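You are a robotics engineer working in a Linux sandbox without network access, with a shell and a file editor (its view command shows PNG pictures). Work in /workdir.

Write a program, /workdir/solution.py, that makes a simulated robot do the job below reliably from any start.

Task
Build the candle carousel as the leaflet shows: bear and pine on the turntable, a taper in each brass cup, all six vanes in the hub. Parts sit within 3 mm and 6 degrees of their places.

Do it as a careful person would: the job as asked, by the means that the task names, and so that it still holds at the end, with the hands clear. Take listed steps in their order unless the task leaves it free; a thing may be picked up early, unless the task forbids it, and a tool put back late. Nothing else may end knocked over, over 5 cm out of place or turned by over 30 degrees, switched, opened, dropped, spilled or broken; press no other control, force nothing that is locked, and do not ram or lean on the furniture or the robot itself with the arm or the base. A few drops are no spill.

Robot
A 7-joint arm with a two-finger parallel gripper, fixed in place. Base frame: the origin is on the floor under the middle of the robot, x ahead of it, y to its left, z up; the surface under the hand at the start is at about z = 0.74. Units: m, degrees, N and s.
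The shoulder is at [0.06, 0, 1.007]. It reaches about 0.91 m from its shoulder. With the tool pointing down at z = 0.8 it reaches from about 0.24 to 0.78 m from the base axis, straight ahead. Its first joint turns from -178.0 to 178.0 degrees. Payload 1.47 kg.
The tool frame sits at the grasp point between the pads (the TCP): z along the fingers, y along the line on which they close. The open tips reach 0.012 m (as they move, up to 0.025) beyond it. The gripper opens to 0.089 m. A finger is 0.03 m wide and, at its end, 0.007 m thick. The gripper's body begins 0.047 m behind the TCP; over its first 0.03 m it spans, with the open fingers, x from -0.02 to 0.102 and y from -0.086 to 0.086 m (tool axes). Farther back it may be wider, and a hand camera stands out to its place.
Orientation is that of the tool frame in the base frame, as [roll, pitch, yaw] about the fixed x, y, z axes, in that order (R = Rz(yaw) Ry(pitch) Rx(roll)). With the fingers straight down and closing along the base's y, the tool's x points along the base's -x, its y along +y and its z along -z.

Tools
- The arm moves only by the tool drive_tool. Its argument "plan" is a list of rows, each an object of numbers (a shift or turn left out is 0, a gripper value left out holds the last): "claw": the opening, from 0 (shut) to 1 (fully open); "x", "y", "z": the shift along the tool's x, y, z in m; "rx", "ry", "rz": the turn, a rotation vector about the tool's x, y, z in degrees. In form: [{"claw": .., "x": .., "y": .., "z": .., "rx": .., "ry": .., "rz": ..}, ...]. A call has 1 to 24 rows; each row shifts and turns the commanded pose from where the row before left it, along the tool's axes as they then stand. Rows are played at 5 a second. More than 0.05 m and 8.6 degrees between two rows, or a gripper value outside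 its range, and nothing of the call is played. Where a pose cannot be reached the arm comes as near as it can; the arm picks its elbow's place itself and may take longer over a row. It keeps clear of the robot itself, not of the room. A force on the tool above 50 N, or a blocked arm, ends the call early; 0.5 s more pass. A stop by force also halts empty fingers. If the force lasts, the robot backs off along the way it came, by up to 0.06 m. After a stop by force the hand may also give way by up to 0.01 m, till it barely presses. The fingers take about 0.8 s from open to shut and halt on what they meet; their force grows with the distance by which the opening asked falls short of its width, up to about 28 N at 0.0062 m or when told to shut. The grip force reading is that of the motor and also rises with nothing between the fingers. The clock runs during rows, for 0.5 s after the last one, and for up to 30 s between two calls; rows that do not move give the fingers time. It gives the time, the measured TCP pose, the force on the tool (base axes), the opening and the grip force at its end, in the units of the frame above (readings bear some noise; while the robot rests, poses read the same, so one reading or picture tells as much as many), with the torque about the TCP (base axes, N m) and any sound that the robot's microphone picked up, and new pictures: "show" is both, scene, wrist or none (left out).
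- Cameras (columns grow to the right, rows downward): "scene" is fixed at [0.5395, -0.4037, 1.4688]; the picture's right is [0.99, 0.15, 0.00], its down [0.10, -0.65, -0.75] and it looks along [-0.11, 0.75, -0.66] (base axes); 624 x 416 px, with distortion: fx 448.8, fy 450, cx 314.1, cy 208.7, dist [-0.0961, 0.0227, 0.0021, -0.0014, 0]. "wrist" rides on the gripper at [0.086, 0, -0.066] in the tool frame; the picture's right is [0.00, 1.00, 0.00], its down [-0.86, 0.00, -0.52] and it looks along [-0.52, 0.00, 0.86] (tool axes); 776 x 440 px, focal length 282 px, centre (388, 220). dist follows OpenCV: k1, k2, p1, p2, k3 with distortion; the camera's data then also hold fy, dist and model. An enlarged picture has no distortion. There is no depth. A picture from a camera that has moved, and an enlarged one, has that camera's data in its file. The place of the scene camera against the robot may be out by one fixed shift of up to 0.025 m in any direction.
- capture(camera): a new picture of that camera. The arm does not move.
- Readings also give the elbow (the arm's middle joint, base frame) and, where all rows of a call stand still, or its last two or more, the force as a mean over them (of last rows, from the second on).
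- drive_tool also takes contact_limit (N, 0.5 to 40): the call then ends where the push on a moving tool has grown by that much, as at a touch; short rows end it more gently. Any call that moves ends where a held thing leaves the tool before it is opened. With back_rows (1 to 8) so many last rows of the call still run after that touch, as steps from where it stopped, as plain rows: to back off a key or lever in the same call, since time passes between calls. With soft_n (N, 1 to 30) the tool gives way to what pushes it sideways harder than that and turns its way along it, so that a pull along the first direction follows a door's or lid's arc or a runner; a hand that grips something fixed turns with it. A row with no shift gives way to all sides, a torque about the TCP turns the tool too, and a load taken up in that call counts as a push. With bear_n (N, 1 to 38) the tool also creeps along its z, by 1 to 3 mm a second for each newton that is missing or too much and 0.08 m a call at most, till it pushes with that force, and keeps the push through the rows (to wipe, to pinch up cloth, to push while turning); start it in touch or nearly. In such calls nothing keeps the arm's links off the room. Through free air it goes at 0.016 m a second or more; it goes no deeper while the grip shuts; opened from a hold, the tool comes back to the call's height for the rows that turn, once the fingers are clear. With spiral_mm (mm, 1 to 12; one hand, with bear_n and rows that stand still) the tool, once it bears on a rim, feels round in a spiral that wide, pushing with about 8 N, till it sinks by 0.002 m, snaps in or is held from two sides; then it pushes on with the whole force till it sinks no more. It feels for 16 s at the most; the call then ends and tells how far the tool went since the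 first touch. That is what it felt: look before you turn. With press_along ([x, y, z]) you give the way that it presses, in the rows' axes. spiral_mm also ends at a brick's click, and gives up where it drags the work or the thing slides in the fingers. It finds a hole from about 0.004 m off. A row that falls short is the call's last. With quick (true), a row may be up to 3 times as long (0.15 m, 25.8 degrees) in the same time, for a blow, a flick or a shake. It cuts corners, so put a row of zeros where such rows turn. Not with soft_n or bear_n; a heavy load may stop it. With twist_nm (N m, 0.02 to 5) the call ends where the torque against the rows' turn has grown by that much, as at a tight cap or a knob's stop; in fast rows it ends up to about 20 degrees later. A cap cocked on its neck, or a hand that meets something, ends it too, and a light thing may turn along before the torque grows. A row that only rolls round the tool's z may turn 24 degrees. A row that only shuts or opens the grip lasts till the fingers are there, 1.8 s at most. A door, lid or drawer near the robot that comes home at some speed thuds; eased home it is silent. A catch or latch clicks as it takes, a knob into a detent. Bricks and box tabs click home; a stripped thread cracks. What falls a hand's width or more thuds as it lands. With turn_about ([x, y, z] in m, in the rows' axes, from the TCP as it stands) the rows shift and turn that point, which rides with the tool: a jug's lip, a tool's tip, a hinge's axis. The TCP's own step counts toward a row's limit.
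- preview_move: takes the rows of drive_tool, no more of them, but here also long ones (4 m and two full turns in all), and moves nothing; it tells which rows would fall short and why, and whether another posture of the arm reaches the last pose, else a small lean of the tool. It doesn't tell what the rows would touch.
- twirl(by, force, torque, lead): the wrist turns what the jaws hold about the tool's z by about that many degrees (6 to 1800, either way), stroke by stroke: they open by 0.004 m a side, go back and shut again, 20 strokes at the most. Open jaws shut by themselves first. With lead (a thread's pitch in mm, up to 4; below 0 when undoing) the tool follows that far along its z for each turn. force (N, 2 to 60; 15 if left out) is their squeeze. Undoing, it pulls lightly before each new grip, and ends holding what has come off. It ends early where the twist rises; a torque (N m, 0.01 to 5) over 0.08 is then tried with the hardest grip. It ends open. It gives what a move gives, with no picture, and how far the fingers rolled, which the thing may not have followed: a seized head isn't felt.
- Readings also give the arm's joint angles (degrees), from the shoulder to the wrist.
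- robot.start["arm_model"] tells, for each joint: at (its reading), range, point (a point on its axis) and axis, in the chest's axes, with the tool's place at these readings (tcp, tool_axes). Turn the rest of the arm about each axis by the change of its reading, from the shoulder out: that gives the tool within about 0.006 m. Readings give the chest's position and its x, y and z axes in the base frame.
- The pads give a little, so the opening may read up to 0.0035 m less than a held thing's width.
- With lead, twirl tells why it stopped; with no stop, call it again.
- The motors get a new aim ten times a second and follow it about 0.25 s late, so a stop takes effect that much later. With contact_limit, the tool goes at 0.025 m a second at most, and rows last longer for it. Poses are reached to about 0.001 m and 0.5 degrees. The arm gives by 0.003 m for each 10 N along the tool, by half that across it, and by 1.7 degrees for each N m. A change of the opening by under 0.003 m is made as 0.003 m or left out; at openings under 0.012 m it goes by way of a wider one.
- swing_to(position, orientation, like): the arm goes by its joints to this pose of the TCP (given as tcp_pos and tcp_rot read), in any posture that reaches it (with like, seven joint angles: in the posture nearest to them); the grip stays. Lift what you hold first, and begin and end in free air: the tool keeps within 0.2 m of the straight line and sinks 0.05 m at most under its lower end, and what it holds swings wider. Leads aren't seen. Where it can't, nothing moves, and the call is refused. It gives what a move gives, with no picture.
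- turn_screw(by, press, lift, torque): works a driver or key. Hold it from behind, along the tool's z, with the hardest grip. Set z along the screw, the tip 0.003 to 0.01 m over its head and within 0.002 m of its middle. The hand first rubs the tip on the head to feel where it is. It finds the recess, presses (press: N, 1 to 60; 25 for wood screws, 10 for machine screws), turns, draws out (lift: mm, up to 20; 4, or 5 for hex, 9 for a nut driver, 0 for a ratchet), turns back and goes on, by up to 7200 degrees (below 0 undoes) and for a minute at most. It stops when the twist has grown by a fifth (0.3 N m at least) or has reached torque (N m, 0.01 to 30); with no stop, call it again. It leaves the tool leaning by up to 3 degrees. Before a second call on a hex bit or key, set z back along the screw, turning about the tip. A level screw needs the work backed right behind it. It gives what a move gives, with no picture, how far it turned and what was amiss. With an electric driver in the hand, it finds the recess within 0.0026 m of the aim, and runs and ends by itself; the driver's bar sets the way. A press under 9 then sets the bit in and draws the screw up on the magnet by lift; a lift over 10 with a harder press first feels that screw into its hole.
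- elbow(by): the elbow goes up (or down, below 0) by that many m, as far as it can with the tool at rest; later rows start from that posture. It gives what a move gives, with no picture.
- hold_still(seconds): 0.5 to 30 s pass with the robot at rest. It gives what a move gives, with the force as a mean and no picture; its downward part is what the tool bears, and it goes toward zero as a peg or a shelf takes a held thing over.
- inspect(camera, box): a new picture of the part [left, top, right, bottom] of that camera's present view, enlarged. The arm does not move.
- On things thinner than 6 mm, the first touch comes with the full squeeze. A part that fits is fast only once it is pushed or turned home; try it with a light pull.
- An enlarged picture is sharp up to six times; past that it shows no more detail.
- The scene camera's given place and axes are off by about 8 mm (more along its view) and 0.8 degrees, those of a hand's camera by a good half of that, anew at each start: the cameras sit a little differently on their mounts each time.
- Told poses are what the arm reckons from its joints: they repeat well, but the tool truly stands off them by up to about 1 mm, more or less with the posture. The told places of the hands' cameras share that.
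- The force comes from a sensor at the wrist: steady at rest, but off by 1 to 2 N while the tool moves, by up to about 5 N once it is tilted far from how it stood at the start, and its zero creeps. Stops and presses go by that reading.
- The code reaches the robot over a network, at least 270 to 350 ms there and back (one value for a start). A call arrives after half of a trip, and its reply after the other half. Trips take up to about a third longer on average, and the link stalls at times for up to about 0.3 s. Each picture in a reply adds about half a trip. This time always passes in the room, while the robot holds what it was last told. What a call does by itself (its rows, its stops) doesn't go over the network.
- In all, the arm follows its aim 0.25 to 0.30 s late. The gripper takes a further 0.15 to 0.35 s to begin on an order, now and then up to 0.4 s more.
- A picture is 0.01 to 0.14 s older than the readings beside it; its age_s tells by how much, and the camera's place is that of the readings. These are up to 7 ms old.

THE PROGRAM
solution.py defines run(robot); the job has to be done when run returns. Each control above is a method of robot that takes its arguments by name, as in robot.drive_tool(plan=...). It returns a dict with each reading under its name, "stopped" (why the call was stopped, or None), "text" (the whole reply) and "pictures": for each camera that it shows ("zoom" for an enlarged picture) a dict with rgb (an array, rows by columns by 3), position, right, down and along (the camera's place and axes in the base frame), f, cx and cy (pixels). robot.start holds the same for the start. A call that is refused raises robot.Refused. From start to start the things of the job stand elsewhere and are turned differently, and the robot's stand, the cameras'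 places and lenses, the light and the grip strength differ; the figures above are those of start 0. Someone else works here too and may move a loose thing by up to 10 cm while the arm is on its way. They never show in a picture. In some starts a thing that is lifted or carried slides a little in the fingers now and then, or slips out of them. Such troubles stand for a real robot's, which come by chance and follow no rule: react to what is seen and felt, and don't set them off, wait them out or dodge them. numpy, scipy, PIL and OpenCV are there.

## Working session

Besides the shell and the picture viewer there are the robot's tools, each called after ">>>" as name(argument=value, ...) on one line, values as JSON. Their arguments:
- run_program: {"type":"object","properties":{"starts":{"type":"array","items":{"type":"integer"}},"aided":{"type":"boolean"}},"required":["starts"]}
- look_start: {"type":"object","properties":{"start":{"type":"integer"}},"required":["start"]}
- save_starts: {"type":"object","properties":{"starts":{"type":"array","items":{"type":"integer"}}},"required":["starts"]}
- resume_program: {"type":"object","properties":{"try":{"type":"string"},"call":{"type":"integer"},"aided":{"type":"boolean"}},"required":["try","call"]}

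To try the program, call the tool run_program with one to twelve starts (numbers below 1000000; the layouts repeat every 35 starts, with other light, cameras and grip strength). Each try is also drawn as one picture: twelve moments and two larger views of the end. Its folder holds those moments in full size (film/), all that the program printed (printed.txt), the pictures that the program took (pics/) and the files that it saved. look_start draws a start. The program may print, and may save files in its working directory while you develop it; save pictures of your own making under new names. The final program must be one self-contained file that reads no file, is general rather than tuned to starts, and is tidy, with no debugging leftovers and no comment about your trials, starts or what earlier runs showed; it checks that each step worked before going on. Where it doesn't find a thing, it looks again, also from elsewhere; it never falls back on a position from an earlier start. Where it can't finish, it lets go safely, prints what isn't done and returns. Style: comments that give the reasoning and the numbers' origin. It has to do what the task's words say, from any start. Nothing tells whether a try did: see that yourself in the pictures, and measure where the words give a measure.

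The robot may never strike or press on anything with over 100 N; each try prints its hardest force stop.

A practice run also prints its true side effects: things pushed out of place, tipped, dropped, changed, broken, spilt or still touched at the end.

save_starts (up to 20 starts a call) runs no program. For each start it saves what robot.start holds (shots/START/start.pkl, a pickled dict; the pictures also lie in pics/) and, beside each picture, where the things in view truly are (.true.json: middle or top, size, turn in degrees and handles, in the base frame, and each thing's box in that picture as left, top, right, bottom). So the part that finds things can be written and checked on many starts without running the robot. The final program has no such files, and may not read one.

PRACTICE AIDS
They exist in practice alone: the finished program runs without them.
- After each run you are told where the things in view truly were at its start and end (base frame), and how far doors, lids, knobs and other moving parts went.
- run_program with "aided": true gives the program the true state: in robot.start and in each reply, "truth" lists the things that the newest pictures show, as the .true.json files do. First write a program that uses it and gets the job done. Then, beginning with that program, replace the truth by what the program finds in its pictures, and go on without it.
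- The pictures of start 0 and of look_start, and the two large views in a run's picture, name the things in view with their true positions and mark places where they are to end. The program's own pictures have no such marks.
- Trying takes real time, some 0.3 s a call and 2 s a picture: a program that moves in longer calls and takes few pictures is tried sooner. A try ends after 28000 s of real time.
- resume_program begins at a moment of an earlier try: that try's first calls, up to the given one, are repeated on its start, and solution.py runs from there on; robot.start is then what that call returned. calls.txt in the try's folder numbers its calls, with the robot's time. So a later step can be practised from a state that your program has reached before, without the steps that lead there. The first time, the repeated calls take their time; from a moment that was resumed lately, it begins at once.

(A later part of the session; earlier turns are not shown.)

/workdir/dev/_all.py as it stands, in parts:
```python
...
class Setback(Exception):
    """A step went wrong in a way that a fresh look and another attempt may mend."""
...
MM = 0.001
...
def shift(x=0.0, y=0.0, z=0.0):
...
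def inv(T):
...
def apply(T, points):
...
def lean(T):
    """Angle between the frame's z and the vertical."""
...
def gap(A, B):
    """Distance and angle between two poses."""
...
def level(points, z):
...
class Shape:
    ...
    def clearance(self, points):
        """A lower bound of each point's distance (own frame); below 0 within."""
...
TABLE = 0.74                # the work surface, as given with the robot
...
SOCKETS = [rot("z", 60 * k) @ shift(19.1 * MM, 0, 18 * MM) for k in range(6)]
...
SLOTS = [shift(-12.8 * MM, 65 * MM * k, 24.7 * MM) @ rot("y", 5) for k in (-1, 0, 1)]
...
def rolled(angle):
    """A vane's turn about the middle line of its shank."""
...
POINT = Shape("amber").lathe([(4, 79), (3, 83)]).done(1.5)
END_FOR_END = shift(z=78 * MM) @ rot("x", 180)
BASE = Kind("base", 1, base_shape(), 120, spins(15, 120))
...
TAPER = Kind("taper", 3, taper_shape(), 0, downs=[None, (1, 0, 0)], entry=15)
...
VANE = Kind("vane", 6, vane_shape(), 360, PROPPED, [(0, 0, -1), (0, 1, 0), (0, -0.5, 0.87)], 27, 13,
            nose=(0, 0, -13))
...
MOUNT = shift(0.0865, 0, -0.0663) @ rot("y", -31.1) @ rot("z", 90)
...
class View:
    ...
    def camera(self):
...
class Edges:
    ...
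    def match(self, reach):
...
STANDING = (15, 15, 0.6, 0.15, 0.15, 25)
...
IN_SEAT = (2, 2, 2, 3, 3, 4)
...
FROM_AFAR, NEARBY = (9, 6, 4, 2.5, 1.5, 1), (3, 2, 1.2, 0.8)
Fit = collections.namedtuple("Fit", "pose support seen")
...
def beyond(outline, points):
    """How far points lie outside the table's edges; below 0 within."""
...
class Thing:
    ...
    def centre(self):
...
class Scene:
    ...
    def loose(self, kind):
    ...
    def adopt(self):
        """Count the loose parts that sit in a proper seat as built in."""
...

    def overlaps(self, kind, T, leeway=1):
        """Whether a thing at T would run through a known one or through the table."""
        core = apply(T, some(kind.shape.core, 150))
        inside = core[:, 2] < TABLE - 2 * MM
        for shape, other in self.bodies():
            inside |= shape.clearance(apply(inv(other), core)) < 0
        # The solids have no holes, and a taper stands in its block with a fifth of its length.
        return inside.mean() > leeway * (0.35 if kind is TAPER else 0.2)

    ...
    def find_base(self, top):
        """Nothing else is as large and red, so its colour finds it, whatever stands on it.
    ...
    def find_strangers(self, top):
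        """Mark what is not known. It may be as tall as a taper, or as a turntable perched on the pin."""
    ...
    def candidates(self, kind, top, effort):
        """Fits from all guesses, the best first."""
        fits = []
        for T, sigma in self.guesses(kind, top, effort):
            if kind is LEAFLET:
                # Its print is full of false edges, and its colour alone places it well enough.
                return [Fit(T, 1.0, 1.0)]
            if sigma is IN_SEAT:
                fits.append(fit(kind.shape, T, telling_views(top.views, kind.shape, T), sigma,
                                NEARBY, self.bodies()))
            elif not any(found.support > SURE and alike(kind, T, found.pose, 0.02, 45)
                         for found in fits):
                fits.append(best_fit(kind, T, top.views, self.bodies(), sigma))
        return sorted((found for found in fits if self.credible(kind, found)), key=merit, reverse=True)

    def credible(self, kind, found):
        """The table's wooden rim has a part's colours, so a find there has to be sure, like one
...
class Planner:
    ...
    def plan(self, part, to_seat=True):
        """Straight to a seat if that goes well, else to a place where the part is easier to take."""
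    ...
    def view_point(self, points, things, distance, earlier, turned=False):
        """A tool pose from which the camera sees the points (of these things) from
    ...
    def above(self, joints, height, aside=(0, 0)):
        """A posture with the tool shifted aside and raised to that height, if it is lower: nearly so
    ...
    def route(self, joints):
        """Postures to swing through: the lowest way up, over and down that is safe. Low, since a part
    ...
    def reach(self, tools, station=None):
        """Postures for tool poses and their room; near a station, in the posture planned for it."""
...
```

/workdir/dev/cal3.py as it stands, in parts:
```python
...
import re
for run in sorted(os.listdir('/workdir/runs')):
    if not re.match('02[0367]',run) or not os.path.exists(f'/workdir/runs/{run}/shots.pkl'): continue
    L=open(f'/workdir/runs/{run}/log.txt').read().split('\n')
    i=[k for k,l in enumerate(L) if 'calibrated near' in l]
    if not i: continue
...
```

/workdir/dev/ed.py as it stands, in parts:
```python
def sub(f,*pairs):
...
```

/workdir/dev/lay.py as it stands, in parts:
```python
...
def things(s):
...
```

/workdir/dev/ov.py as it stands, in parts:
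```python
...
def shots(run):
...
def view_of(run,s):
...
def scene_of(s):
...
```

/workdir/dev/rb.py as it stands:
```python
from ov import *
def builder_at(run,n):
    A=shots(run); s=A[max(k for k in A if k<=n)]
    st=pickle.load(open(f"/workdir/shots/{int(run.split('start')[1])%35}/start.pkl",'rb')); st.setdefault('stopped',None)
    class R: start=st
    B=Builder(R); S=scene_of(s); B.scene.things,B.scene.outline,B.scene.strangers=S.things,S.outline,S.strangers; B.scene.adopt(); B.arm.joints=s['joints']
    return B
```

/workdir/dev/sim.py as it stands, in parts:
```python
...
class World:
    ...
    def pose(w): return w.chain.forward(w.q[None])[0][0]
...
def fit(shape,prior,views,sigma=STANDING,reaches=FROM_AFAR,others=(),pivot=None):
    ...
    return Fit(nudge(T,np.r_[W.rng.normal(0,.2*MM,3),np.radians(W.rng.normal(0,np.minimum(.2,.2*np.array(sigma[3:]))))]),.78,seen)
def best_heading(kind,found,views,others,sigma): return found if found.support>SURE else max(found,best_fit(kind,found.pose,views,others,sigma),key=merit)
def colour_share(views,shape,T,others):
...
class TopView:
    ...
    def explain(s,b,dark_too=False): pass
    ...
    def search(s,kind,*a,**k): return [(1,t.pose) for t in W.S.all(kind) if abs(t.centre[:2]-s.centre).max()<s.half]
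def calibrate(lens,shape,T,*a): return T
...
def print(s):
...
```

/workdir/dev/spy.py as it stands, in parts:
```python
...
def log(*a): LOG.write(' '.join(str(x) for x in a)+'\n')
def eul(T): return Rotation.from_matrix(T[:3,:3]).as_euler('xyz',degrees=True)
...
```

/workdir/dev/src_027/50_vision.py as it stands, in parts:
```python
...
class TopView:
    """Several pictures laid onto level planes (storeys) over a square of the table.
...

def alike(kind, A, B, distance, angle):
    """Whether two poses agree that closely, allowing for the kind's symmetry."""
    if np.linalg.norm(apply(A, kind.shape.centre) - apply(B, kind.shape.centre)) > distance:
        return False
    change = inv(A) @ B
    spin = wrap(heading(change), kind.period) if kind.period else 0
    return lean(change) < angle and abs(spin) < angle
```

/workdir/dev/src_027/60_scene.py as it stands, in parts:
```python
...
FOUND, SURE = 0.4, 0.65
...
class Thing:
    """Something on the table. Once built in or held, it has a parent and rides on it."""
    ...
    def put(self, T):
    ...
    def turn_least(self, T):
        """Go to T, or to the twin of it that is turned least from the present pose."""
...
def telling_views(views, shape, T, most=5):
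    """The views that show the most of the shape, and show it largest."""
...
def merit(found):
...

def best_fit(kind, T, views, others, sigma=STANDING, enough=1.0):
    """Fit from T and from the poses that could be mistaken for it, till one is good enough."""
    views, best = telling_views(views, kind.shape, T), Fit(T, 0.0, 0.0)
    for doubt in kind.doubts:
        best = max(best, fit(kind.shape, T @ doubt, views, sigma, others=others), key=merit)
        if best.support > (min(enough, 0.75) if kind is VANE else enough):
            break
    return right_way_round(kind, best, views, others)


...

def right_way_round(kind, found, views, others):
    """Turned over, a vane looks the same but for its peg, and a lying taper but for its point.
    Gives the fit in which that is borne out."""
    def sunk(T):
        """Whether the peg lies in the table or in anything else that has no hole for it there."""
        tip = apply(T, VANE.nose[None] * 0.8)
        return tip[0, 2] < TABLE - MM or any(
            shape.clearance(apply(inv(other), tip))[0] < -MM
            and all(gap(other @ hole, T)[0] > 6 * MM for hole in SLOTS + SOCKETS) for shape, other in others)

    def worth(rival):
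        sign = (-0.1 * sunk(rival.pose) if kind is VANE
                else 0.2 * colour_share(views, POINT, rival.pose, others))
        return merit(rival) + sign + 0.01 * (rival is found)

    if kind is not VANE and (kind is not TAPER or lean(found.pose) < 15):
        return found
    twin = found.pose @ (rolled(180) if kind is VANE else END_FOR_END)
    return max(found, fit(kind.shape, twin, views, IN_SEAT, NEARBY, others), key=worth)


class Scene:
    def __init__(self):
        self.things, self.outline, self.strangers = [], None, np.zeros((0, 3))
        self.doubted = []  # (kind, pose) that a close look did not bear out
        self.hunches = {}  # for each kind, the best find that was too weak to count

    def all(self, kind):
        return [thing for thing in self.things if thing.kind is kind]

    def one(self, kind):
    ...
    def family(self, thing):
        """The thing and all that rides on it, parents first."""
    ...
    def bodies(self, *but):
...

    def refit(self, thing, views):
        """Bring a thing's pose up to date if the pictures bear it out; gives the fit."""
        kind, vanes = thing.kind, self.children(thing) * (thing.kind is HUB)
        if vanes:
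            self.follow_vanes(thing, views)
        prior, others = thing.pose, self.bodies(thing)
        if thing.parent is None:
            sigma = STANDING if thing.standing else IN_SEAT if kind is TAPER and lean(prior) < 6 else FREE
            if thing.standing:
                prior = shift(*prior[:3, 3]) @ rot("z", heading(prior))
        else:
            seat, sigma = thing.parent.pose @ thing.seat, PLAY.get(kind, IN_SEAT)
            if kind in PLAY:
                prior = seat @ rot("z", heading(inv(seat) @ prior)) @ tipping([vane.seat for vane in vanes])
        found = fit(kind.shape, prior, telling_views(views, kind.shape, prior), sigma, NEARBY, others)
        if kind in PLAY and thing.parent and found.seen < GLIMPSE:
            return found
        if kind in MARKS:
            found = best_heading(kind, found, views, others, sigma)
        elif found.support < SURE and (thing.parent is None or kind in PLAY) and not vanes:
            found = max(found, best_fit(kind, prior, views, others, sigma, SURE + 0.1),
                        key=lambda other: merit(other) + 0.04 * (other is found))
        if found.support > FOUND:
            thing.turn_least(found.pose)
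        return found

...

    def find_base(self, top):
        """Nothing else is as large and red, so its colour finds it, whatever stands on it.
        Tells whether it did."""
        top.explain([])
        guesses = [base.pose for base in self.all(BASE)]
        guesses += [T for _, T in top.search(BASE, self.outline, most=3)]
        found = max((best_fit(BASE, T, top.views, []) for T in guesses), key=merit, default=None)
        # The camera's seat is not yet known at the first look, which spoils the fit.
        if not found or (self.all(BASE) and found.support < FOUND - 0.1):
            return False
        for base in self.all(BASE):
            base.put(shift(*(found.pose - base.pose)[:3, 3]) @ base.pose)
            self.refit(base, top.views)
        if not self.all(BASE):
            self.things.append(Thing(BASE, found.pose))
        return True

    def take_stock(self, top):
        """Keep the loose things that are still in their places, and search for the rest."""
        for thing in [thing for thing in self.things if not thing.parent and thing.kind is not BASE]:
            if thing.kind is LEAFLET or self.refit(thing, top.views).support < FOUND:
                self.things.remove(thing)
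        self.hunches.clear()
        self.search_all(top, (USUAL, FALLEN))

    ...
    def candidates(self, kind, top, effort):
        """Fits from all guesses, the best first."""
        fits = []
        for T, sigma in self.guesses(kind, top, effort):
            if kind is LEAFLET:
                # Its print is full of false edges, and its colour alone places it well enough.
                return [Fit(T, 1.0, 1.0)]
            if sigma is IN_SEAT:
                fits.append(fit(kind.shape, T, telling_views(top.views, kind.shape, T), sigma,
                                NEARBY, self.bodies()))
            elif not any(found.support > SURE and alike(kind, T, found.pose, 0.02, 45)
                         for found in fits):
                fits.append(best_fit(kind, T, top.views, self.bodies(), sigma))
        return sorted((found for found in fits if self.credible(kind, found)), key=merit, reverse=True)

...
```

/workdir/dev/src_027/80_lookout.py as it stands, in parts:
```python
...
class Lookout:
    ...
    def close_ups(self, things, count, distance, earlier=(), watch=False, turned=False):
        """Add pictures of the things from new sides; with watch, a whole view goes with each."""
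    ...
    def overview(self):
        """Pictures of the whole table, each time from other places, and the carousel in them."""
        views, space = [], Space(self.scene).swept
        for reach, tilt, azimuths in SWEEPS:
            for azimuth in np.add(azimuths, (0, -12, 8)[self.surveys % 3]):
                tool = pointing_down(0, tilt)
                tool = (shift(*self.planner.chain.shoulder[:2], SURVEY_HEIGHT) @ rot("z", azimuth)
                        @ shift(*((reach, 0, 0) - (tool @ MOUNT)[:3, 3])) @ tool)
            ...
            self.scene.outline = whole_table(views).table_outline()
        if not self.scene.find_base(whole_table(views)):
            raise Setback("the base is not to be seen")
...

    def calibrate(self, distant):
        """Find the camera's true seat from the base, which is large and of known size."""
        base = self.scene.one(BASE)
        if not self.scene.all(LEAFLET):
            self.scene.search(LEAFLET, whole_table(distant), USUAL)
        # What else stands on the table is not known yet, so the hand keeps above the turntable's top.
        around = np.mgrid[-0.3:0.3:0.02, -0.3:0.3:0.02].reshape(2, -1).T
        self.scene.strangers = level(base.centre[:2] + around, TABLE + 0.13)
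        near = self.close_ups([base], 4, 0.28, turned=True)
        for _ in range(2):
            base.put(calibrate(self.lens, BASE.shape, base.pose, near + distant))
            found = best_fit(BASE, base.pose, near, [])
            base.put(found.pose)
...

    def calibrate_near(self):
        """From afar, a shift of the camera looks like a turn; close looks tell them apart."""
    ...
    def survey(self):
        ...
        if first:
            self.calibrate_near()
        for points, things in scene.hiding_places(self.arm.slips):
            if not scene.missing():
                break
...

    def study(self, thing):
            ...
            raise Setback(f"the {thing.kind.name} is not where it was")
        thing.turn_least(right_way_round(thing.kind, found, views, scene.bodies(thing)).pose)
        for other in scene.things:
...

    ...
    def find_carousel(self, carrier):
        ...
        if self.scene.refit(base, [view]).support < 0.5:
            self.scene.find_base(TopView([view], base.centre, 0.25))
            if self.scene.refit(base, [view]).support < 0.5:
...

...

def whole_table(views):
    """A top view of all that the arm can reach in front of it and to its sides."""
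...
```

```bash
cd /workdir && dev/py - <<'EOF'
from ed import sub
s=open('/workdir/src/60_scene.py').read()
a=s.index('def best_fit('); b=s.index('def best_heading(')
s=s[:a]+s[b:]
a=s.index('def right_way_round('); b=s.index('class Scene:')
s=s[:a]+s[b:]
new='''    def best_fit(self, kind, T, views, others, sigma=STANDING, enough=1.0):
        """Fit from T and from the poses that could be mistaken for it, till one is good enough."""
        views, best = telling_views(views, kind.shape, T), Fit(T, 0.0, 0.0)
        for doubt in kind.doubts:
            best = max(best, fit(kind.shape, T @ doubt, views, sigma, others=others), key=merit)
            if best.support > (min(enough, 0.75) if kind is VANE else enough):
                break
        return self.right_way_round(kind, best, views, others)

    def right_way_round(self, kind, found, views, others):
        """Turned over, a vane looks the same but for its peg, and a lying taper but for its point.
        Gives the fit in which that is borne out."""
        def sunk(T):
            """Whether the peg lies in the table, rather than hang over its edge, or in anything else
            that has no hole for it there."""
            tip = apply(T, VANE.nose[None] * 0.8)
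            return (tip[0, 2] < TABLE - MM and beyond(self.outline, tip[0]) < 0) or any(
                shape.clearance(apply(inv(other), tip))[0] < -MM
                and all(gap(other @ hole, T)[0] > 6 * MM for hole in SLOTS + SOCKETS)
                for shape, other in others)

        def worth(rival):
            sign = (-0.1 * sunk(rival.pose) if kind is VANE
                    else 0.2 * colour_share(views, POINT, rival.pose, others))
            return merit(rival) + sign + 0.01 * (rival is found)

        if kind is not VANE and (kind is not TAPER or lean(found.pose) < 15):
            return found
        twin = found.pose @ (rolled(180) if kind is VANE else END_FOR_END)
        return max(found, fit(kind.shape, twin, views, IN_SEAT, NEARBY, others), key=worth)

'''
s=s.replace('    def refit(self, thing, views):',new+'    def refit(self, thing, views):')
open('/workdir/src/60_scene.py','w').write(s)
sub('src/60_scene.py','found = max(found, best_fit(kind, prior,','found = max(found, self.best_fit(kind, prior,',
'fits.append(best_fit(kind,','fits.append(self.best_fit(kind,',
'''        top.explain([])
        guesses = [base.pose for base in self.all(BASE)]
        guesses += [T for _, T in top.search(BASE, self.outline, most=3)]
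        found = max((best_fit(BASE, T, top.views, []) for T in guesses), key=merit, default=None)
        # The camera's seat is not yet known at the first look, which spoils the fit.
        if not found or (self.all(BASE) and found.support < FOUND - 0.1):
            return False
''','''        def riders_at(T):
            return [(rider.kind.shape, shift(*(T - base.pose)[:3, 3]) @ rider.pose)
                    for base in self.all(BASE) for rider in self.family(base)[1:]]

        top.explain([])
        guesses = [base.pose for base in self.all(BASE)]
        guesses += [T for _, T in top.search(BASE, self.outline, most=3)]
        fits = [self.best_fit(BASE, T, top.views, riders_at(T)) for T in guesses]
        found = max(fits, key=merit, default=None)
        # Another red thing gets a tenth of so many edges borne out at the most. The camera's seat is
        # not yet known at the first look, which spoils the fit.
        if not found or (self.all(BASE) and found.support < FOUND / 2):
            return False
''')
sub('src/80_lookout.py','found = best_fit(BASE, base.pose, near, [])','found = self.scene.best_fit(BASE, base.pose, near, [])',
'thing.turn_least(right_way_round(','thing.turn_least(scene.right_way_round(',
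'''        base = self.scene.one(BASE)
        near = self.close_ups([base], 3, 0.13, turned=True)
        poses = [base.pose, fit(BASE.shape, base.pose, near, others=self.scene.bodies(base)).pose]
        # The earlier pictures only count if the base has not been moved since.
        views = near + self.gauge_views * bool(gap(*poses)[0] < 1.5 * MM)
        base.put(calibrate(self.lens, BASE.shape, poses[1], views, self.scene.bodies(base), NEARBY))
''','''        base, rough = self.scene.one(BASE), self.lens.correction
        near, others = self.close_ups([base], 3, 0.13, turned=True), self.scene.bodies(base)
        T = fit(BASE.shape, base.pose, near, others=others).pose
        # The earlier pictures only count if the base has not been moved since.
        views = near + self.gauge_views * bool(gap(base.pose, T)[0] < 1.5 * MM)
        T = calibrate(self.lens, BASE.shape, T, views, others, NEARBY)
        if min(fit(BASE.shape, T, [view], reaches=(), others=others).support for view in near) < FOUND - 0.1:
            self.lens.correction, self.gauge_views = rough, []
            raise Setback("the base did not stand still while the camera was measured against it")
        base.put(T)
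''')
EOF
sed -n 115,135p dev/sim.py; cat dev/build.sh; cat dev/py; head -20 dev/lib.py; sed -n 288,385p src/70_planning.py
```

```text
        x=Thing(kind,T); x.turn_least(t.pose); d=np.linalg.norm(apply(x.pose,kind.shape.corners)-apply(T,kind.shape.corners),axis=1).mean()
        if best is None or d<best[0]: best=d,x.pose
    return best
def fit(shape,prior,views,sigma=STANDING,reaches=FROM_AFAR,others=(),pivot=None):
    d,T=twin(KIND_OF[id(shape)],prior); seen=0
    for v in views:
        e=Edges.__new__(Edges); e.view=v; e.sample(shape,prior,others,100); seen+=e.share*(len(e.points)>=3)
    if not seen: return Fit(prior,0.,0.)
    if d>2*max(reaches)*MM: return Fit(prior,.2,seen)
    return Fit(nudge(T,np.r_[W.rng.normal(0,.2*MM,3),np.radians(W.rng.normal(0,np.minimum(.2,.2*np.array(sigma[3:]))))]),.78,seen)
def best_heading(kind,found,views,others,sigma): return found if found.support>SURE else max(found,best_fit(kind,found.pose,views,others,sigma),key=merit)
def colour_share(views,shape,T,others):
    P=apply(T,some(shape.core,80)); return .1+.8*np.any([shape.clearance(apply(inv(t.pose),P))<3*MM for t in W.truths(KIND_OF[id(shape)])],0).mean()
class TopView:
    def __init__(s,views,centre,half): s.views,s.centre,s.half=views,np.array(centre[:2]),half
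    def explain(s,b,dark_too=False): pass
    def table_outline(s): return W.S.outline
    def strangers(s,o,h): return np.zeros((0,3))
    def search(s,kind,*a,**k): return [(1,t.pose) for t in W.S.all(kind) if abs(t.centre[:2]-s.centre).max()<s.half]
def calibrate(lens,shape,T,*a): return T
Lens.learn_hue=lambda s,v:None
#!/bin/sh
# dev/build.sh [extra files...]  -> solution.py (no argument: final)
cd /workdir; cat src/*.py "$@" > solution.py; python3 -m py_compile solution.py && wc -l solution.py
#!/bin/sh
cd /workdir/dev; PYTHONPATH=/workdir/dev:$PYTHONPATH exec python3 "$@"
import glob,os
_src=''.join(open(f).read() for f in sorted(glob.glob('/workdir/src/*.py')))
open('/workdir/dev/_all.py','w').write(_src)
exec(compile(_src,'/workdir/dev/_all.py','exec'))
import pickle,time,sys,json
sys.path.insert(0,'/workdir/dev')
from show import mont
np.set_printoptions(precision=1,suppress=True,linewidth=170)
def overlay(v,bodies,im=None,others=()):
    im=v.rgb[:,:,::-1].copy() if im is None else im
    for sh,T in bodies:
        e=Edges(sh,T,v,0.001,others)
        if e.count:
            for p,s in zip(e.pixels,e.outline): cv2.circle(im,(int(p[0]*16),int(p[1]*16)),12,(255,0,255) if s else (255,255,0),-1,cv2.LINE_AA,4)
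    return im
def eul(T): return Rotation.from_matrix(T[:3,:3]).as_euler('xyz',degrees=True)
NAMES={'base':'base','turntable':'turntable','bear':'bear','pine':'pine','taper':'taper','hub':'hub','vane':'carousel vane','candle block':'block','vane holder':'holder','leaflet':'leaflet'}
def versus(kind,T,tr):
    P=apply(T,kind.shape.corners); c=apply(T,kind.shape.centre if kind is not LEAFLET else (0,0,.133))
    t=[t for t in tr if NAMES[kind.name] in t['name']]
            return np.inf
        ends = [hover_over(tool)] + [raised(min(rise, up), outward) @ tool for up in (0.07, 0.11, 0.15)]
        costs = posture_cost(*self.chain.inverse(ends, joints))
        # Higher than 70 mm, the arm can go by its joints if it must.
        return tightness(room) + 0.5 * max(*costs[:2], min(costs.max(), 8)) + 10 * space.roofs(tool, grasp)

    def transfer(self, part, choices, most=None, held=False):
        """The best of these (grasp, goals) to take the part with, and its best goal; only the `most`
        that promise best are tried. For a part that is held, only the goal's side counts."""
        space, grasps = Space(self.scene, part), [grasp for grasp, _ in choices]
        costs, held = np.array([grasp.cost for grasp in grasps]), held or part is self.arm.load
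        if grasps and not held:
            taking, cost = self.postures(part.pose @ np.array([grasp.tool for grasp in grasps]))
            costs = costs + cost

        @functools.lru_cache(None)
        def take_cost(k):
            return 0 if held else self.station_cost(space, part.pose @ grasps[k].tool, taking[k],
                                                    grasps[k], lift_height(part))

        promise = costs + [min((goal.cost for goal in goals), default=np.inf) for _, goals in choices]
        tried = (k for k in np.argsort(promise)
                 if promise[k] < np.inf and not (most and take_cost(k) == np.inf))
        pairs = [(k, goal) for k in itertools.islice(tried, most) for goal in choices[k][1]]
        if not pairs:
            return NO_PLAN
        puts = np.array([goal.pose @ (grasps[k].hold if goal.home else grasps[k].tool) for k, goal in pairs])
        putting, cost = self.postures(puts)

        def extra(index):
            k, goal = pairs[index]
            if take_cost(k) == np.inf:
                return np.inf
            return take_cost(k) + self.station_cost(space, puts[index], putting[index], grasps[k],
                                                    goal.rise, goal.outward)

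        index, cost = cheapest(cost + [costs[k] + goal.cost for k, goal in pairs], extra, 6000)
        return NO_PLAN if index is None else Plan(cost, grasps[pairs[index][0]], pairs[index][1])

    def plan(self, part, to_seat=True):
        """Straight to a seat if that goes well, else to a place where the part is easier to take."""
        if part is self.arm.load:
            grasps = [Grasp(inv(part.local), inv(part.local), self.arm.opening, 0, part.firm)]
        else:
            grasps = [grasp for grasp, _ in over_table(grasps_of(part.kind, lean(part.pose) > 45), part.pose)]
            if part.kind is VANE and self.scene.host(part):
                # Pads that turn the shank flat would wedge the peg in its hole.
                grasps = [grasp for grasp in grasps if abs(grasp.tool[2, 1]) < 0.05]
        seats = self.seat_goals(part.kind) if to_seat else []
        direct = self.transfer(part, [(grasp, seats) for grasp in grasps if grasp.firm])
        if direct.cost < DETOUR:
            return direct
        spots = functools.lru_cache(None)(lambda side: self.table_spots(part, side))
        relay = self.transfer(part, [(grasp, self.table_goals(part, grasp, spots)) for grasp in grasps], 80)
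        return direct if direct.cost < relay.cost + DETOUR else relay._replace(cost=relay.cost + DETOUR)

    def seat_goals(self, kind):
        """The places that the next part of this kind may take, in each turn that it may have."""
        homes, base = self.scene.open_seats(kind), self.scene.one(BASE)
        if kind is VANE:
            # As in the leaflet: every other socket first, so that the hub stays in balance.
            threes = [[home for home in homes if any(home[1] is seat for seat in SOCKETS[k::2])]
                      for k in (0, 1)]
            homes = next((three for three in threes if 0 < len(three) < 3), homes)
        top = max(thing.corners[:, 2].max() for thing in self.scene.family(base))
        step, goals = 30 if kind in (TURNTABLE, TAPER) else kind.period, []
        for (parent, seat), spin in itertools.product(homes, spins(step, 360)):
            askew = wrap(heading(spin), 180) * (kind is TURNTABLE)
            if kind in PLAY:
                # With its rings to the arm's left and right, the turntable offers both alike; turned
                # so, the hub has no socket straight away from the arm, where the wrist's range ends.
                spin = rot("z", self.bearing(base.centre)[0] + 90 - heading(parent.pose)) @ spin
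            T = parent.pose @ seat @ spin
            rise = max(top - apply(T, kind.nose)[2], kind.entry) + 0.025
            outward = unit((T - parent.pose)[:3, 3] * (1, 1, 0)) * (kind in (BEAR, PINE, TAPER))
            goals.append(Goal(T, rise, (askew / 40) ** 2, (parent, seat), spin, outward))
        return goals

    def free_spots(self, part, count=4):
        """Places well within the table, at an easy reach and far from other things."""
        cloud = Space(self.scene, part).swept.cloud
        x, y = np.meshgrid(*2 * [np.arange(-0.7, 0.7, 0.02)])
        reach, places = np.hypot(x, y).ravel(), np.c_[x.ravel(), y.ravel()] + self.chain.shoulder[:2]
        free = np.minimum(cKDTree(cloud[:, :2]).query(places)[0], -beyond(self.scene.outline, places))
        free -= np.linalg.norm((part.kind.shape.corners - part.kind.shape.centre)[:, :2], axis=1).max()
        worth = np.minimum(free, 0.07) - 2 * (reach - 0.45) ** 2
        worth[(free < 0.02) | (reach < 0.3) | (reach > 0.68)] = -np.inf
        spots = []
        while len(spots) < count and worth.max() > -np.inf:
            spots.append((places[worth.argmax()], 20 * (0.07 - worth.max())))
            worth[np.linalg.norm(places - spots[-1][0], axis=1) < 0.08] = -np.inf
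        return spots

    def table_spots(self, part, side):
        """(frame, cost) on the bare table. Best are those that leave a part on this side turned so
        that the arm can take it on from there: to its seat, or else to a better side."""
        kind, rest = part.kind, part.kind.rests[side]
        rest = shift(*-apply(rest, kind.shape.centre)[:2]) @ rest
```

```bash
cd /workdir && sed -i 's/def best_heading(kind,found,views,others,sigma): return found if found.support>SURE else max(found,best_fit(/def best_heading(kind,found,views,others,sigma): return found if found.support>SURE else max(found,Scene().best_fit(/' dev/sim.py && dev/py - <<'EOF'
from rb import *
import re
for run in sorted(os.listdir('/workdir/runs')):
    if not re.match('02[7]',run): continue
    L=open(f'/workdir/runs/{run}/log.txt').read().split('\n')
    i=[k for k,l in enumerate(L) if 'calibrated near' in l]
    ns=[int(re.search(r'#(\d+)',l).group(1)) for l in L[:i[0]] if ' inspect' in l][-3:]
    A=shots(run); base=scene_of(A[ns[0]]).one(BASE)
    print(run,[('d%.2f tip z%.3f r%.3f'%(np.linalg.norm(A[n]['told'][:3,3]-base.centre),(t:=apply(A[n]['tool'],(0,0,.024)))[2]-TABLE,np.linalg.norm((t-base.centre)[:2]))) for n in ns])
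run='027_start291'; A=shots(run)
B=builder_at(run,828); S=B.scene
V=[view_of(run,A[n]) for n in (822,823,827,828)]
v=S.loose(VANE)[0]; print(eul(v.pose))
f=S.refit(v,V); tw=fit(VANE.shape,f.pose@rolled(180),V,IN_SEAT,NEARBY,S.bodies(v)); print(f.support,tw.support, beyond(S.outline,apply(tw.pose,VANE.nose*.8))*1000, apply(tw.pose,VANE.nose*.8)*1000)
g=S.right_way_round(VANE,f,V,S.bodies(v)); print(eul(g.pose),g.support); v.put(g.pose)
S.things.remove(v); print('overlaps',S.overlaps(VANE,v.pose), 'credible', S.credible(VANE,g)); S.things.append(v)
P=B.planner.plan(v); print(P.cost,P.grasp and (P.grasp.tool[:3,3]*1000,eul(P.grasp.tool),P.goal.home is not None))
EOF
```

```text
027_start267 ['d0.13 tip z0.066 r0.071', 'd0.21 tip z0.133 r0.085', 'd0.21 tip z0.133 r0.085']
027_start273 ['d0.13 tip z0.066 r0.070', 'd0.13 tip z0.089 r0.058', 'd0.21 tip z0.124 r0.037']
027_start274 ['d0.13 tip z0.088 r0.058', 'd0.13 tip z0.088 r0.058', 'd0.21 tip z0.132 r0.085']
027_start280 ['d0.13 tip z0.065 r0.072', 'd0.13 tip z0.089 r0.057', 'd0.21 tip z0.124 r0.037']
027_start284 ['d0.13 tip z0.066 r0.072', 'd0.21 tip z0.132 r0.086', 'd0.21 tip z0.124 r0.038']
027_start285 ['d0.13 tip z0.065 r0.072', 'd0.13 tip z0.088 r0.059', 'd0.21 tip z0.132 r0.085']
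027_start289 ['d0.13 tip z0.088 r0.059', 'd0.13 tip z0.088 r0.057', 'd0.21 tip z0.132 r0.085']
027_start290 ['d0.13 tip z0.088 r0.059', 'd0.13 tip z0.088 r0.058', 'd0.21 tip z0.123 r0.037']
027_start291 ['d0.13 tip z0.065 r0.070', 'd0.21 tip z0.123 r0.036', 'd0.21 tip z0.132 r0.085']
027_start293 ['d0.13 tip z0.088 r0.059', 'd0.13 tip z0.088 r0.058', 'd0.21 tip z0.124 r0.038']
027_start294 ['d0.13 tip z0.088 r0.059', 'd0.13 tip z0.088 r0.057', 'd0.13 tip z0.088 r0.058']
027_start297 ['d0.13 tip z0.088 r0.058', 'd0.13 tip z0.088 r0.057', 'd0.21 tip z0.124 r0.038']Traceback (most recent call last):
  File "<stdin>", line 11, in <module>
  File "/workdir/dev/rb.py", line 6, in builder_at
    B=Builder(R); S=scene_of(s); B.scene.things,B.scene.outline,B.scene.strangers=S.things,S.outline,S.strangers; B.scene.adopt(); B.arm.joints=s['joints']
  File "/workdir/dev/_all.py", line 2544, in __init__
    self.setbacks = (Setback, robot.Refused, ValueError)
                              ^^^^^^^^^^^^^
AttributeError: type object 'R' has no attribute 'Refused'
```

```bash
cd /workdir && sed -i 's/class R: start=st/class R: start=st; Refused=KeyError/' dev/rb.py && dev/py - <<'EOF'
from ed import sub
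sub('src/80_lookout.py','''        around = np.mgrid[-0.3:0.3:0.02, -0.3:0.3:0.02].reshape(2, -1).T
        self.scene.strangers = level(base.centre[:2] + around, TABLE + 0.13)
''','''        self.scene.strangers = sheet(base.centre, 0.3, TABLE + 0.13)
''','''        base, rough = self.scene.one(BASE), self.lens.correction
''','''        base, rough = self.scene.one(BASE), self.lens.correction
        # The fingertips keep above the pin's top, wherever the base may be pushed meanwhile.
        self.scene.strangers = np.r_[self.scene.strangers, sheet(base.centre, 0.11, TABLE + 0.045)]
''','''            self.calibrate_near()
''','''            self.calibrate_near()
            scene.find_strangers(top)
''','''def whole_table(views):''','''def sheet(centre, half, height):
    """Points all over a level square, for the hand to keep above."""
    return level(centre[:2] + np.mgrid[-half:half:0.02, -half:half:0.02].reshape(2, -1).T, height)


def whole_table(views):''')
EOF
dev/py - <<'EOF'
from rb import *
run='027_start291'; A=shots(run)
B=builder_at(run,828); S=B.scene
V=[view_of(run,A[n]) for n in (822,823,827,828)]
v=S.loose(VANE)[0]; print(eul(v.pose))
f=S.refit(v,V); tw=fit(VANE.shape,f.pose@rolled(180),V,IN_SEAT,NEARBY,S.bodies(v)); print(f.support,tw.support, beyond(S.outline,apply(tw.pose,VANE.nose*.8))*1000, apply(tw.pose,VANE.nose*.8)*1000)
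g=S.right_way_round(VANE,f,V,S.bodies(v)); print(eul(g.pose),g.support); v.put(g.pose)
S.things.remove(v); print('overlaps',S.overlaps(VANE,v.pose), 'credible', S.credible(VANE,g)); S.things.append(v)
P=B.planner.plan(v); print(P.cost,P.grasp and (P.grasp.tool[:3,3]*1000,eul(P.grasp.tool),P.goal.home is not None))
print('shank',apply(v.pose,np.array([(0,0,0),(.02,0,0),(.04,0,0),(.1,0,0)]))*1000, beyond(S.outline,apply(v.pose,np.array([(0,0,0),(.02,0,0),(.04,0,0),(.1,0,0)])))*1000)
for lo,hi in ((846,862),(866,884)):
    ns=[n for n in A if lo<=n<=hi]
    V=[view_of(run,A[n]) for n in ns]; S=scene_of(A[ns[0]]); S.adopt(); b=S.one(BASE); T=b.pose
    print(S.find_base(whole_table(V)),(b.pose-T)[:3,3]*1000)
    b.put(shift(.06,-.07)@T); print(S.find_base(whole_table(V)),(b.pose-T)[:3,3]*1000,gap(b.pose,T)[1])
# near views with the sheet
for run in ('027_start291','027_start267','027_start284'):
    B=builder_at(run,36); base=B.scene.one(BASE); B.arm.opening=.02
    B.scene.strangers=np.r_[B.scene.strangers,sheet(base.centre,.11,TABLE+.045)]
    class V_: pass
    vs=[]
    for k in range(3):
        T=B.planner.view_point(base.cloud,[base],.13,vs,True); w=V_(); w.tool=T; w.camera=T@MOUNT; vs.append(w)
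        q=B.planner.reach(T)[0][0]; n=len(B.planner.route(q)); B.arm.joints=q
        print(run,'d%.2f tip z%.3f'%(np.linalg.norm(w.camera[:3,3]-base.centre),apply(T,(0,0,.024))[2]-TABLE),n)
EOF
```

```text
[156.5  -3.2  -0.6]
0.7170518595849575 0.8109298817242087 12.24804892791187 [374.8   9.4 732. ]
[-28.4  -1.6   0.2] 0.8109298817242087
overlaps False credible True
13.022322955202249 (array([20. , -9.9, 28.3]), array([156.,   0., 180.]), False)
shank [[374.5  14.4 741.1]
 [394.5  14.4 741.7]
 [414.5  14.5 742.2]
 [474.5  14.7 743.8]] [  9.   -5.3 -19.6 -62.4]
True [-0.3 -1.7 -0. ]
True [ 0.2 -2.1  2. ] 0.0
True [-0.2 -2.2 -0. ]
False [ 60. -70.   0.] 0.0
027_start291 d0.13 tip z0.088 3
027_start291 d0.13 tip z0.088 4
027_start291 d0.13 tip z0.088 3
027_start267 d0.13 tip z0.089 3
027_start267 d0.13 tip z0.089 4
027_start267 d0.13 tip z0.089 3
027_start284 d0.21 tip z0.146 3
027_start284 d0.21 tip z0.164 4
027_start284 d0.21 tip z0.131 3
```

```bash
cd /workdir && dev/py - <<'EOF'
from ed import sub
sub('src/60_scene.py','''        guesses = [base.pose for base in self.all(BASE)]
        guesses += [T for _, T in top.search(BASE, self.outline, most=3)]
''','''        finds = [T for _, T in top.search(BASE, self.outline, most=16)]
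        guesses = finds[:3]
        for base in self.all(BASE):
            # Under its vanes it may look less red than a mug does, but it is not moved far.
            guesses += [base.pose] + [T for T in finds[3:] if gap(T, base.pose)[0] < 0.15][:3]
''','''        """Nothing else is as large and red, so its colour finds it, whatever stands on it.
        Tells whether it did."""''','''        """Nothing else is as large and red, so its colour finds it. Tells whether it did."""''')
EOF
dev/py - <<'EOF'
from rb import *
run='027_start291'; A=shots(run)
for lo,hi in ((846,862),(866,884),(888,904)):
    ns=[n for n in A if lo<=n<=hi]
    V=[view_of(run,A[n]) for n in ns]; S=scene_of(A[ns[0]]); S.adopt(); b=S.one(BASE); T=b.pose; top=whole_table(V)
    b.put(shift(.06,-.07)@T); t0=time.time(); print(S.find_base(top),(b.pose-T)[:3,3]*1000,gap(b.pose,T)[1],time.time()-t0)
    print([(round(s,2),(P[:2,3]*1000).round().tolist()) for s,P in top.search(BASE,S.outline,most=16)])
EOF
```

```text
True [ 0.2 -1.9  2. ] 0.0 9.059006690979004
[(0.36, [1131.0, 153.0]), (0.34, [1131.0, 178.0]), (0.33, [470.0, 292.0]), (0.32, [710.0, -338.0]), (0.32, [1141.0, 154.0]), (0.32, [1108.0, 189.0]), (0.32, [-208.0, 592.0]), (0.31, [2.0, 796.0]), (0.31, [7.0, 376.0]), (0.31, [-188.0, 573.0]), (0.31, [-35.0, 760.0]), (0.3, [26.0, 358.0]), (0.3, [1094.0, 148.0]), (0.29, [459.0, 261.0]), (0.29, [466.0, 297.0]), (0.29, [-27.0, 771.0])]
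True [ 0.2 -1.4  2.1] 0.0 9.155187368392944
[(0.39, [1143.0, 147.0]), (0.37, [1130.0, 184.0]), (0.36, [1141.0, 148.0]), (0.34, [-209.0, 591.0]), (0.34, [1108.0, 201.0]), (0.33, [747.0, -333.0]), (0.33, [1089.0, 177.0]), (0.32, [-201.0, 585.0]), (0.31, [-208.0, 598.0]), (0.3, [464.0, 298.0]), (0.29, [489.0, 243.0]), (0.29, [1.0, 802.0]), (0.28, [434.0, 226.0]), (0.28, [469.0, 297.0]), (0.27, [722.0, -350.0]), (0.27, [-128.0, 513.0])]
True [ 1.4 -1.2  2. ] 0.0 9.199038743972778
[(0.4, [1118.0, 202.0]), (0.39, [1117.0, 171.0]), (0.37, [-207.0, 591.0]), (0.36, [1149.0, 189.0]), (0.36, [-202.0, 586.0]), (0.35, [1141.0, 220.0]), (0.35, [476.0, 298.0]), (0.34, [1106.0, 166.0]), (0.32, [469.0, 297.0]), (0.3, [-44.0, 429.0]), (0.3, [-201.0, 586.0]), (0.29, [349.0, 1047.0]), (0.29, [465.0, 243.0]), (0.29, [387.0, 1047.0]), (0.29, [423.0, 249.0]), (0.29, [128.0, 916.0])]
```

```bash
cd /workdir && dev/py - <<'EOF'
from ed import sub
s=open('/workdir/src/60_scene.py').read()
a=s.index('    def find_base('); b=s.index('    def take_stock(')
s=s[:a]+'''    def find_base(self, views):
        """Nothing else is as large and red, so its colour finds it. Under its vanes it may look less
        red than a mug does, but by then it is known, and not moved far. Tells whether it was found."""
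        base = self.one(BASE)
        top = TopView(views, base.centre, 0.3) if base else whole_table(views)
        guesses = [T for _, T in top.search(BASE, self.outline, most=4)]
        if base is None:
            # The camera's seat is not known yet, which spoils the fit; the best one has to do.
            fits = [self.best_fit(BASE, T, views, []) for T in guesses]
            if fits:
                self.things.append(Thing(BASE, max(fits, key=merit).pose))
            return bool(fits)

        def riders_at(T):
            return [(rider.kind.shape, shift(*(T - base.pose)[:3, 3]) @ rider.pose)
                    for rider in self.family(base)[1:]]

        found = max((self.best_fit(BASE, T, views, riders_at(T)) for T in [base.pose, *guesses]), key=merit)
        # It has a long outline, of which other red things bear out a tenth at the most.
        if merit(found) < FOUND / 2:
            return False
        base.put(shift(*(found.pose - base.pose)[:3, 3]) @ base.pose)
        self.refit(base, views)
        return True

'''+s[b:]
open('/workdir/src/60_scene.py','w').write(s)
sub('src/80_lookout.py','self.scene.find_base(whole_table(views))','self.scene.find_base(views)',
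'self.scene.find_base(TopView([view], base.centre, 0.25))','self.scene.find_base([view])',
'''

def whole_table(views):
    """A top view of all that the arm can reach in front of it and to its sides."""
    return TopView(views, (0.4, 0.1), 0.95)
''','')
sub('src/50_vision.py','def alike(kind','''def whole_table(views):
    """A top view of all that the arm can reach in front of it and to its sides."""
    return TopView(views, (0.4, 0.1), 0.95)


def alike(kind''')
EOF
grep -n "find_base" dev/*.py | grep -v _all | grep -v "^dev/t[0-9]"; tail -8 src/80_lookout.py; dev/py - <<'EOF'
from rb import *
run='027_start291'; A=shots(run)
for lo,hi in ((846,862),(866,884),(888,904)):
    ns=[n for n in A if lo<=n<=hi]
    V=[view_of(run,A[n]) for n in ns]; S=scene_of(A[ns[0]]); S.adopt(); b=S.one(BASE); T=b.pose
    for d in ((.06,-.07),(-.09,.03),(0,.1)):
        b.put(shift(*d)@T); t0=time.time(); print(S.find_base(V),(b.pose-T)[:3,3]*1000,gap(b.pose,T)[1],time.time()-t0)
EOF
```

```text
        for part in parts:
            if part.parent and not self.scene.in_its_seat(part, self.scene.refit(part, views), views, 0.7):
                self.study(part)


def sheet(centre, half, height):
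    """Points all over a level square, for the hand to keep above."""
    return level(centre[:2] + np.mgrid[-half:half:0.02, -half:half:0.02].reshape(2, -1).T, height)
True [ 0.3 -1.9  2. ] 0.0 8.489373445510864
True [ 0.1 -1.9  2. ] 0.0 7.983946800231934
True [ 0.1 -1.7  2. ] 0.0 7.97570538520813
True [ 0.3 -1.4  2.1] 0.0 8.740718126296997
True [ 0.3 -1.5  2.1] 0.0 7.930980443954468
True [ 0.2 -1.5  2.1] 0.0 8.323273658752441
True [ 1.4 -1.1  2. ] 0.0 8.881269931793213
True [ 1.5 -1.   2. ] 0.0 7.6917665004730225
True [ 1.5 -1.1  2. ] 0.0 8.880037307739258
```

```bash
cd /workdir && awk 'length>110{print FILENAME": "FNR}' src/*.py; (OMP_NUM_THREADS=1 dev/py sim.py 11 2>&1 | tail -5) & (OMP_NUM_THREADS=1 dev/py sim.py 34 2>&1 | tail -5); wait; dev/build.sh dev/spy.py; rm -rf dev/src_028; cp -r src dev/src_028
```

```text
34 OK calls532 pics184 relays1 mv0 sl0 sb1 q2:-32 129s max() iterable argument is empty@45
11 OK calls575 pics196 relays3 mv0 sl0 sb1 q2:-44 200s max() iterable argument is empty@47
2936 solution.py
```

```bash
cd /workdir && sed -n 135,200p dev/sim.py; grep -n "max(" src/60_scene.py src/80_lookout.py | head -30
```

```text
Lens.learn_hue=lambda s,v:None
View.beside_fingers=lambda s,p:np.zeros(len(p),bool)
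Scene.left_its_place=lambda s,t,v:twin(t.kind,t.pose)[0]>.015 and share_shown(v,*t.body)>.5
def trace(cls,name,after):
    f=getattr(cls,name)
    def g(self,*a,**k): t0=time.process_time(); r=f(self,*a,**k); after(self,r,time.process_time()-t0,*a,**k); return r
    setattr(cls,name,g)
trace(Planner,'plan',lambda s,P,dt,part,*a,**k:say(f"   plan{'*'*(part is s.arm.load)} {part.kind.name} {ps(part.pose)} cost {P.cost:.1f} {dt:.0f}s",*(() if P.grasp is None else (ps(P.grasp.tool),'seat' if P.goal.home else 'TABLE'))))
trace(Lookout,'check_hold',lambda s,r,dt,v:W.load and twin(W.load.kind,s.arm.load.pose)[0]>1.5*MM and say('   hold off',twin(W.load.kind,s.arm.load.pose)[0],ps(s.arm.load.pose),ps(W.load.pose)))
trace(Arm,'settle',lambda s,r,dt,g:say('   settle',(s.pose-g)[:3,3]*1e3,(s.load.pose-W.load.pose)[:3,3]*1e3,ps(W.B.scene.one(TURNTABLE).pose) if W.B.scene.one(TURNTABLE) else '',ps(s.load.pose)))
trace(Builder,'advance',lambda s,r,dt,k:say(k.name,'built' if r else 'NOT built',W.calls))
def print(s):
    say(s,W.calls)
    if s.startswith('Setback'): W.setbacks+=1; any(x in s for x in ('slipped','where it was')) or W.event(s[9:-1])
    else: W.said=s
import lib
for _n in ('fit','best_heading','colour_share','TopView','calibrate','print'): setattr(lib,_n,globals()[_n])
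def play(n,trouble):
    global W; W=World(n,trouble); W.said=''; t0=time.process_time()
    try: W.B=Builder(W); W.B.build(); W.B.finish()
    except KeyboardInterrupt: W.said='ENDLESS'
    except Exception: W.said='\n'.join(l for l in traceback.format_exc().split('\n') if '^^' not in l and '~~' not in l)[-900:]
    builtins.print(n,'OK' if not W.S.undone() and W.said.startswith('The') else 'FAIL '+W.said,f'calls{W.calls} pics{W.pics} relays{W.relays} mv{W.moves} sl{W.slips} sb{W.setbacks} q2:{W.qmin:.0f} {time.process_time()-t0:.0f}s',*W.events[:8],flush=True)
if __name__=='__main__':
    a=[x for x in sys.argv[1:] if x not in ('-v','-x')]; trouble=0
    if a[0]=='-t': trouble=float(a[1]); a=a[2:]
    for n in map(int,a): play(n,trouble)
def restore(n):
    global W; W=World(n,0); D=pickle.load(open(f'/workdir/dev/dump{n}.pkl','rb')); W.q,W.width=D['q'],D['width']; W.cmd=W.pose; B=W.B=Builder(W); B.arm.note(W.reply()); B.arm.aim=B.arm.pose
    for S,key,owner in ((W.S,'true',W),(B.scene,'known',B.arm)):
        S.things=[Thing(K[k],T) for k,T,_ in D[key]]; S.outline=D['outline']
        if D['load']: t=S.things.pop(); t.attach(owner); owner.load=t; t.firm=True; B.lookout.expected_hold=t.local
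        S.adopt()
    B.lookout.gauge_views=[0]
    return W,B
def draw(S,extra=(),name='v.jpg'):
    im=np.full((700,800,3),255,np.uint8); px=lambda P:np.c_[(P[:,0]+.25)*700,700-(P[:,1]+.2)*700].astype(int)
    for t in sorted(S.things,key=lambda t:t.centre[2]):
        for h in t.kind.shape.hulls: cv2.polylines(im,[cv2.convexHull(px(apply(t.pose,h)).astype(np.int32))],True,(0,0,200) if t.parent else (0,0,0),1)
    for P in (np.array([(.06,0,0)]),*extra):
        for p in px(P): cv2.circle(im,tuple(map(int,p)),3,(255,0,0),-1)
    cv2.imwrite('/workdir/dev/'+name,im); return im
src/60_scene.py:134:    rival = max(same, *turned, key=evidence)
src/60_scene.py:135:    return rival if evidence(rival) > max(evidence(found), 0) + 0.025 else found
src/60_scene.py:241:            best = max(best, fit(kind.shape, T @ doubt, views, sigma, others=others), key=merit)
src/60_scene.py:266:        return max(found, fit(kind.shape, twin, views, IN_SEAT, NEARBY, others), key=worth)
src/60_scene.py:288:            found = max(found, self.best_fit(kind, prior, views, others, sigma, SURE + 0.1),
src/60_scene.py:303:            angle = max(range(-180, 180, 4), key=lambda angle: suits(angle) - abs(angle) / 4000)
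src/60_scene.py:304:            if suits(angle) > max(suits(0) + 0.12, 0.7):
src/60_scene.py:328:                self.things.append(Thing(BASE, max(fits, key=merit).pose))
src/60_scene.py:335:        found = max((self.best_fit(BASE, T, views, riders_at(T)) for T in [base.pose, *guesses]), key=merit)
src/60_scene.py:429:        least = max([least] + [found.support - 0.15 for found in fits])
src/60_scene.py:436:                self.hunches[kind] = max(self.hunches.get(kind, found), found, key=merit)
src/60_scene.py:446:                found = max([found, *rivals], key=merit)
src/80_lookout.py:29:            low, high = np.clip([pixels.min(0), pixels.max(0)], 0, size)
src/80_lookout.py:30:        half = size / 2 * np.clip(1.2 * ((high - low) / size).max(), 1 / 6, 1)
src/80_lookout.py:189:        found = max(fits, key=lambda other: merit(other) + 0.04 * (other is fits[0]))
src/80_lookout.py:197:            knocked = max((fit(shape, tips @ rot("y", pivoted) @ inv(tips) @ expected, [view], KNOCKED,
src/80_lookout.py:212:        return moved > max(left + 0.15, FOUND)
```

```bash
cd /workdir && sed -i 's/d>2\*max(reaches)\*MM/d>2*max(reaches,default=1)*MM/' dev/sim.py && (OMP_NUM_THREADS=1 dev/py sim.py 34 2>&1 | tail -5)
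```

```text
34 OK calls532 pics177 relays2 mv0 sl0 sb0 q2:-27 138s
```

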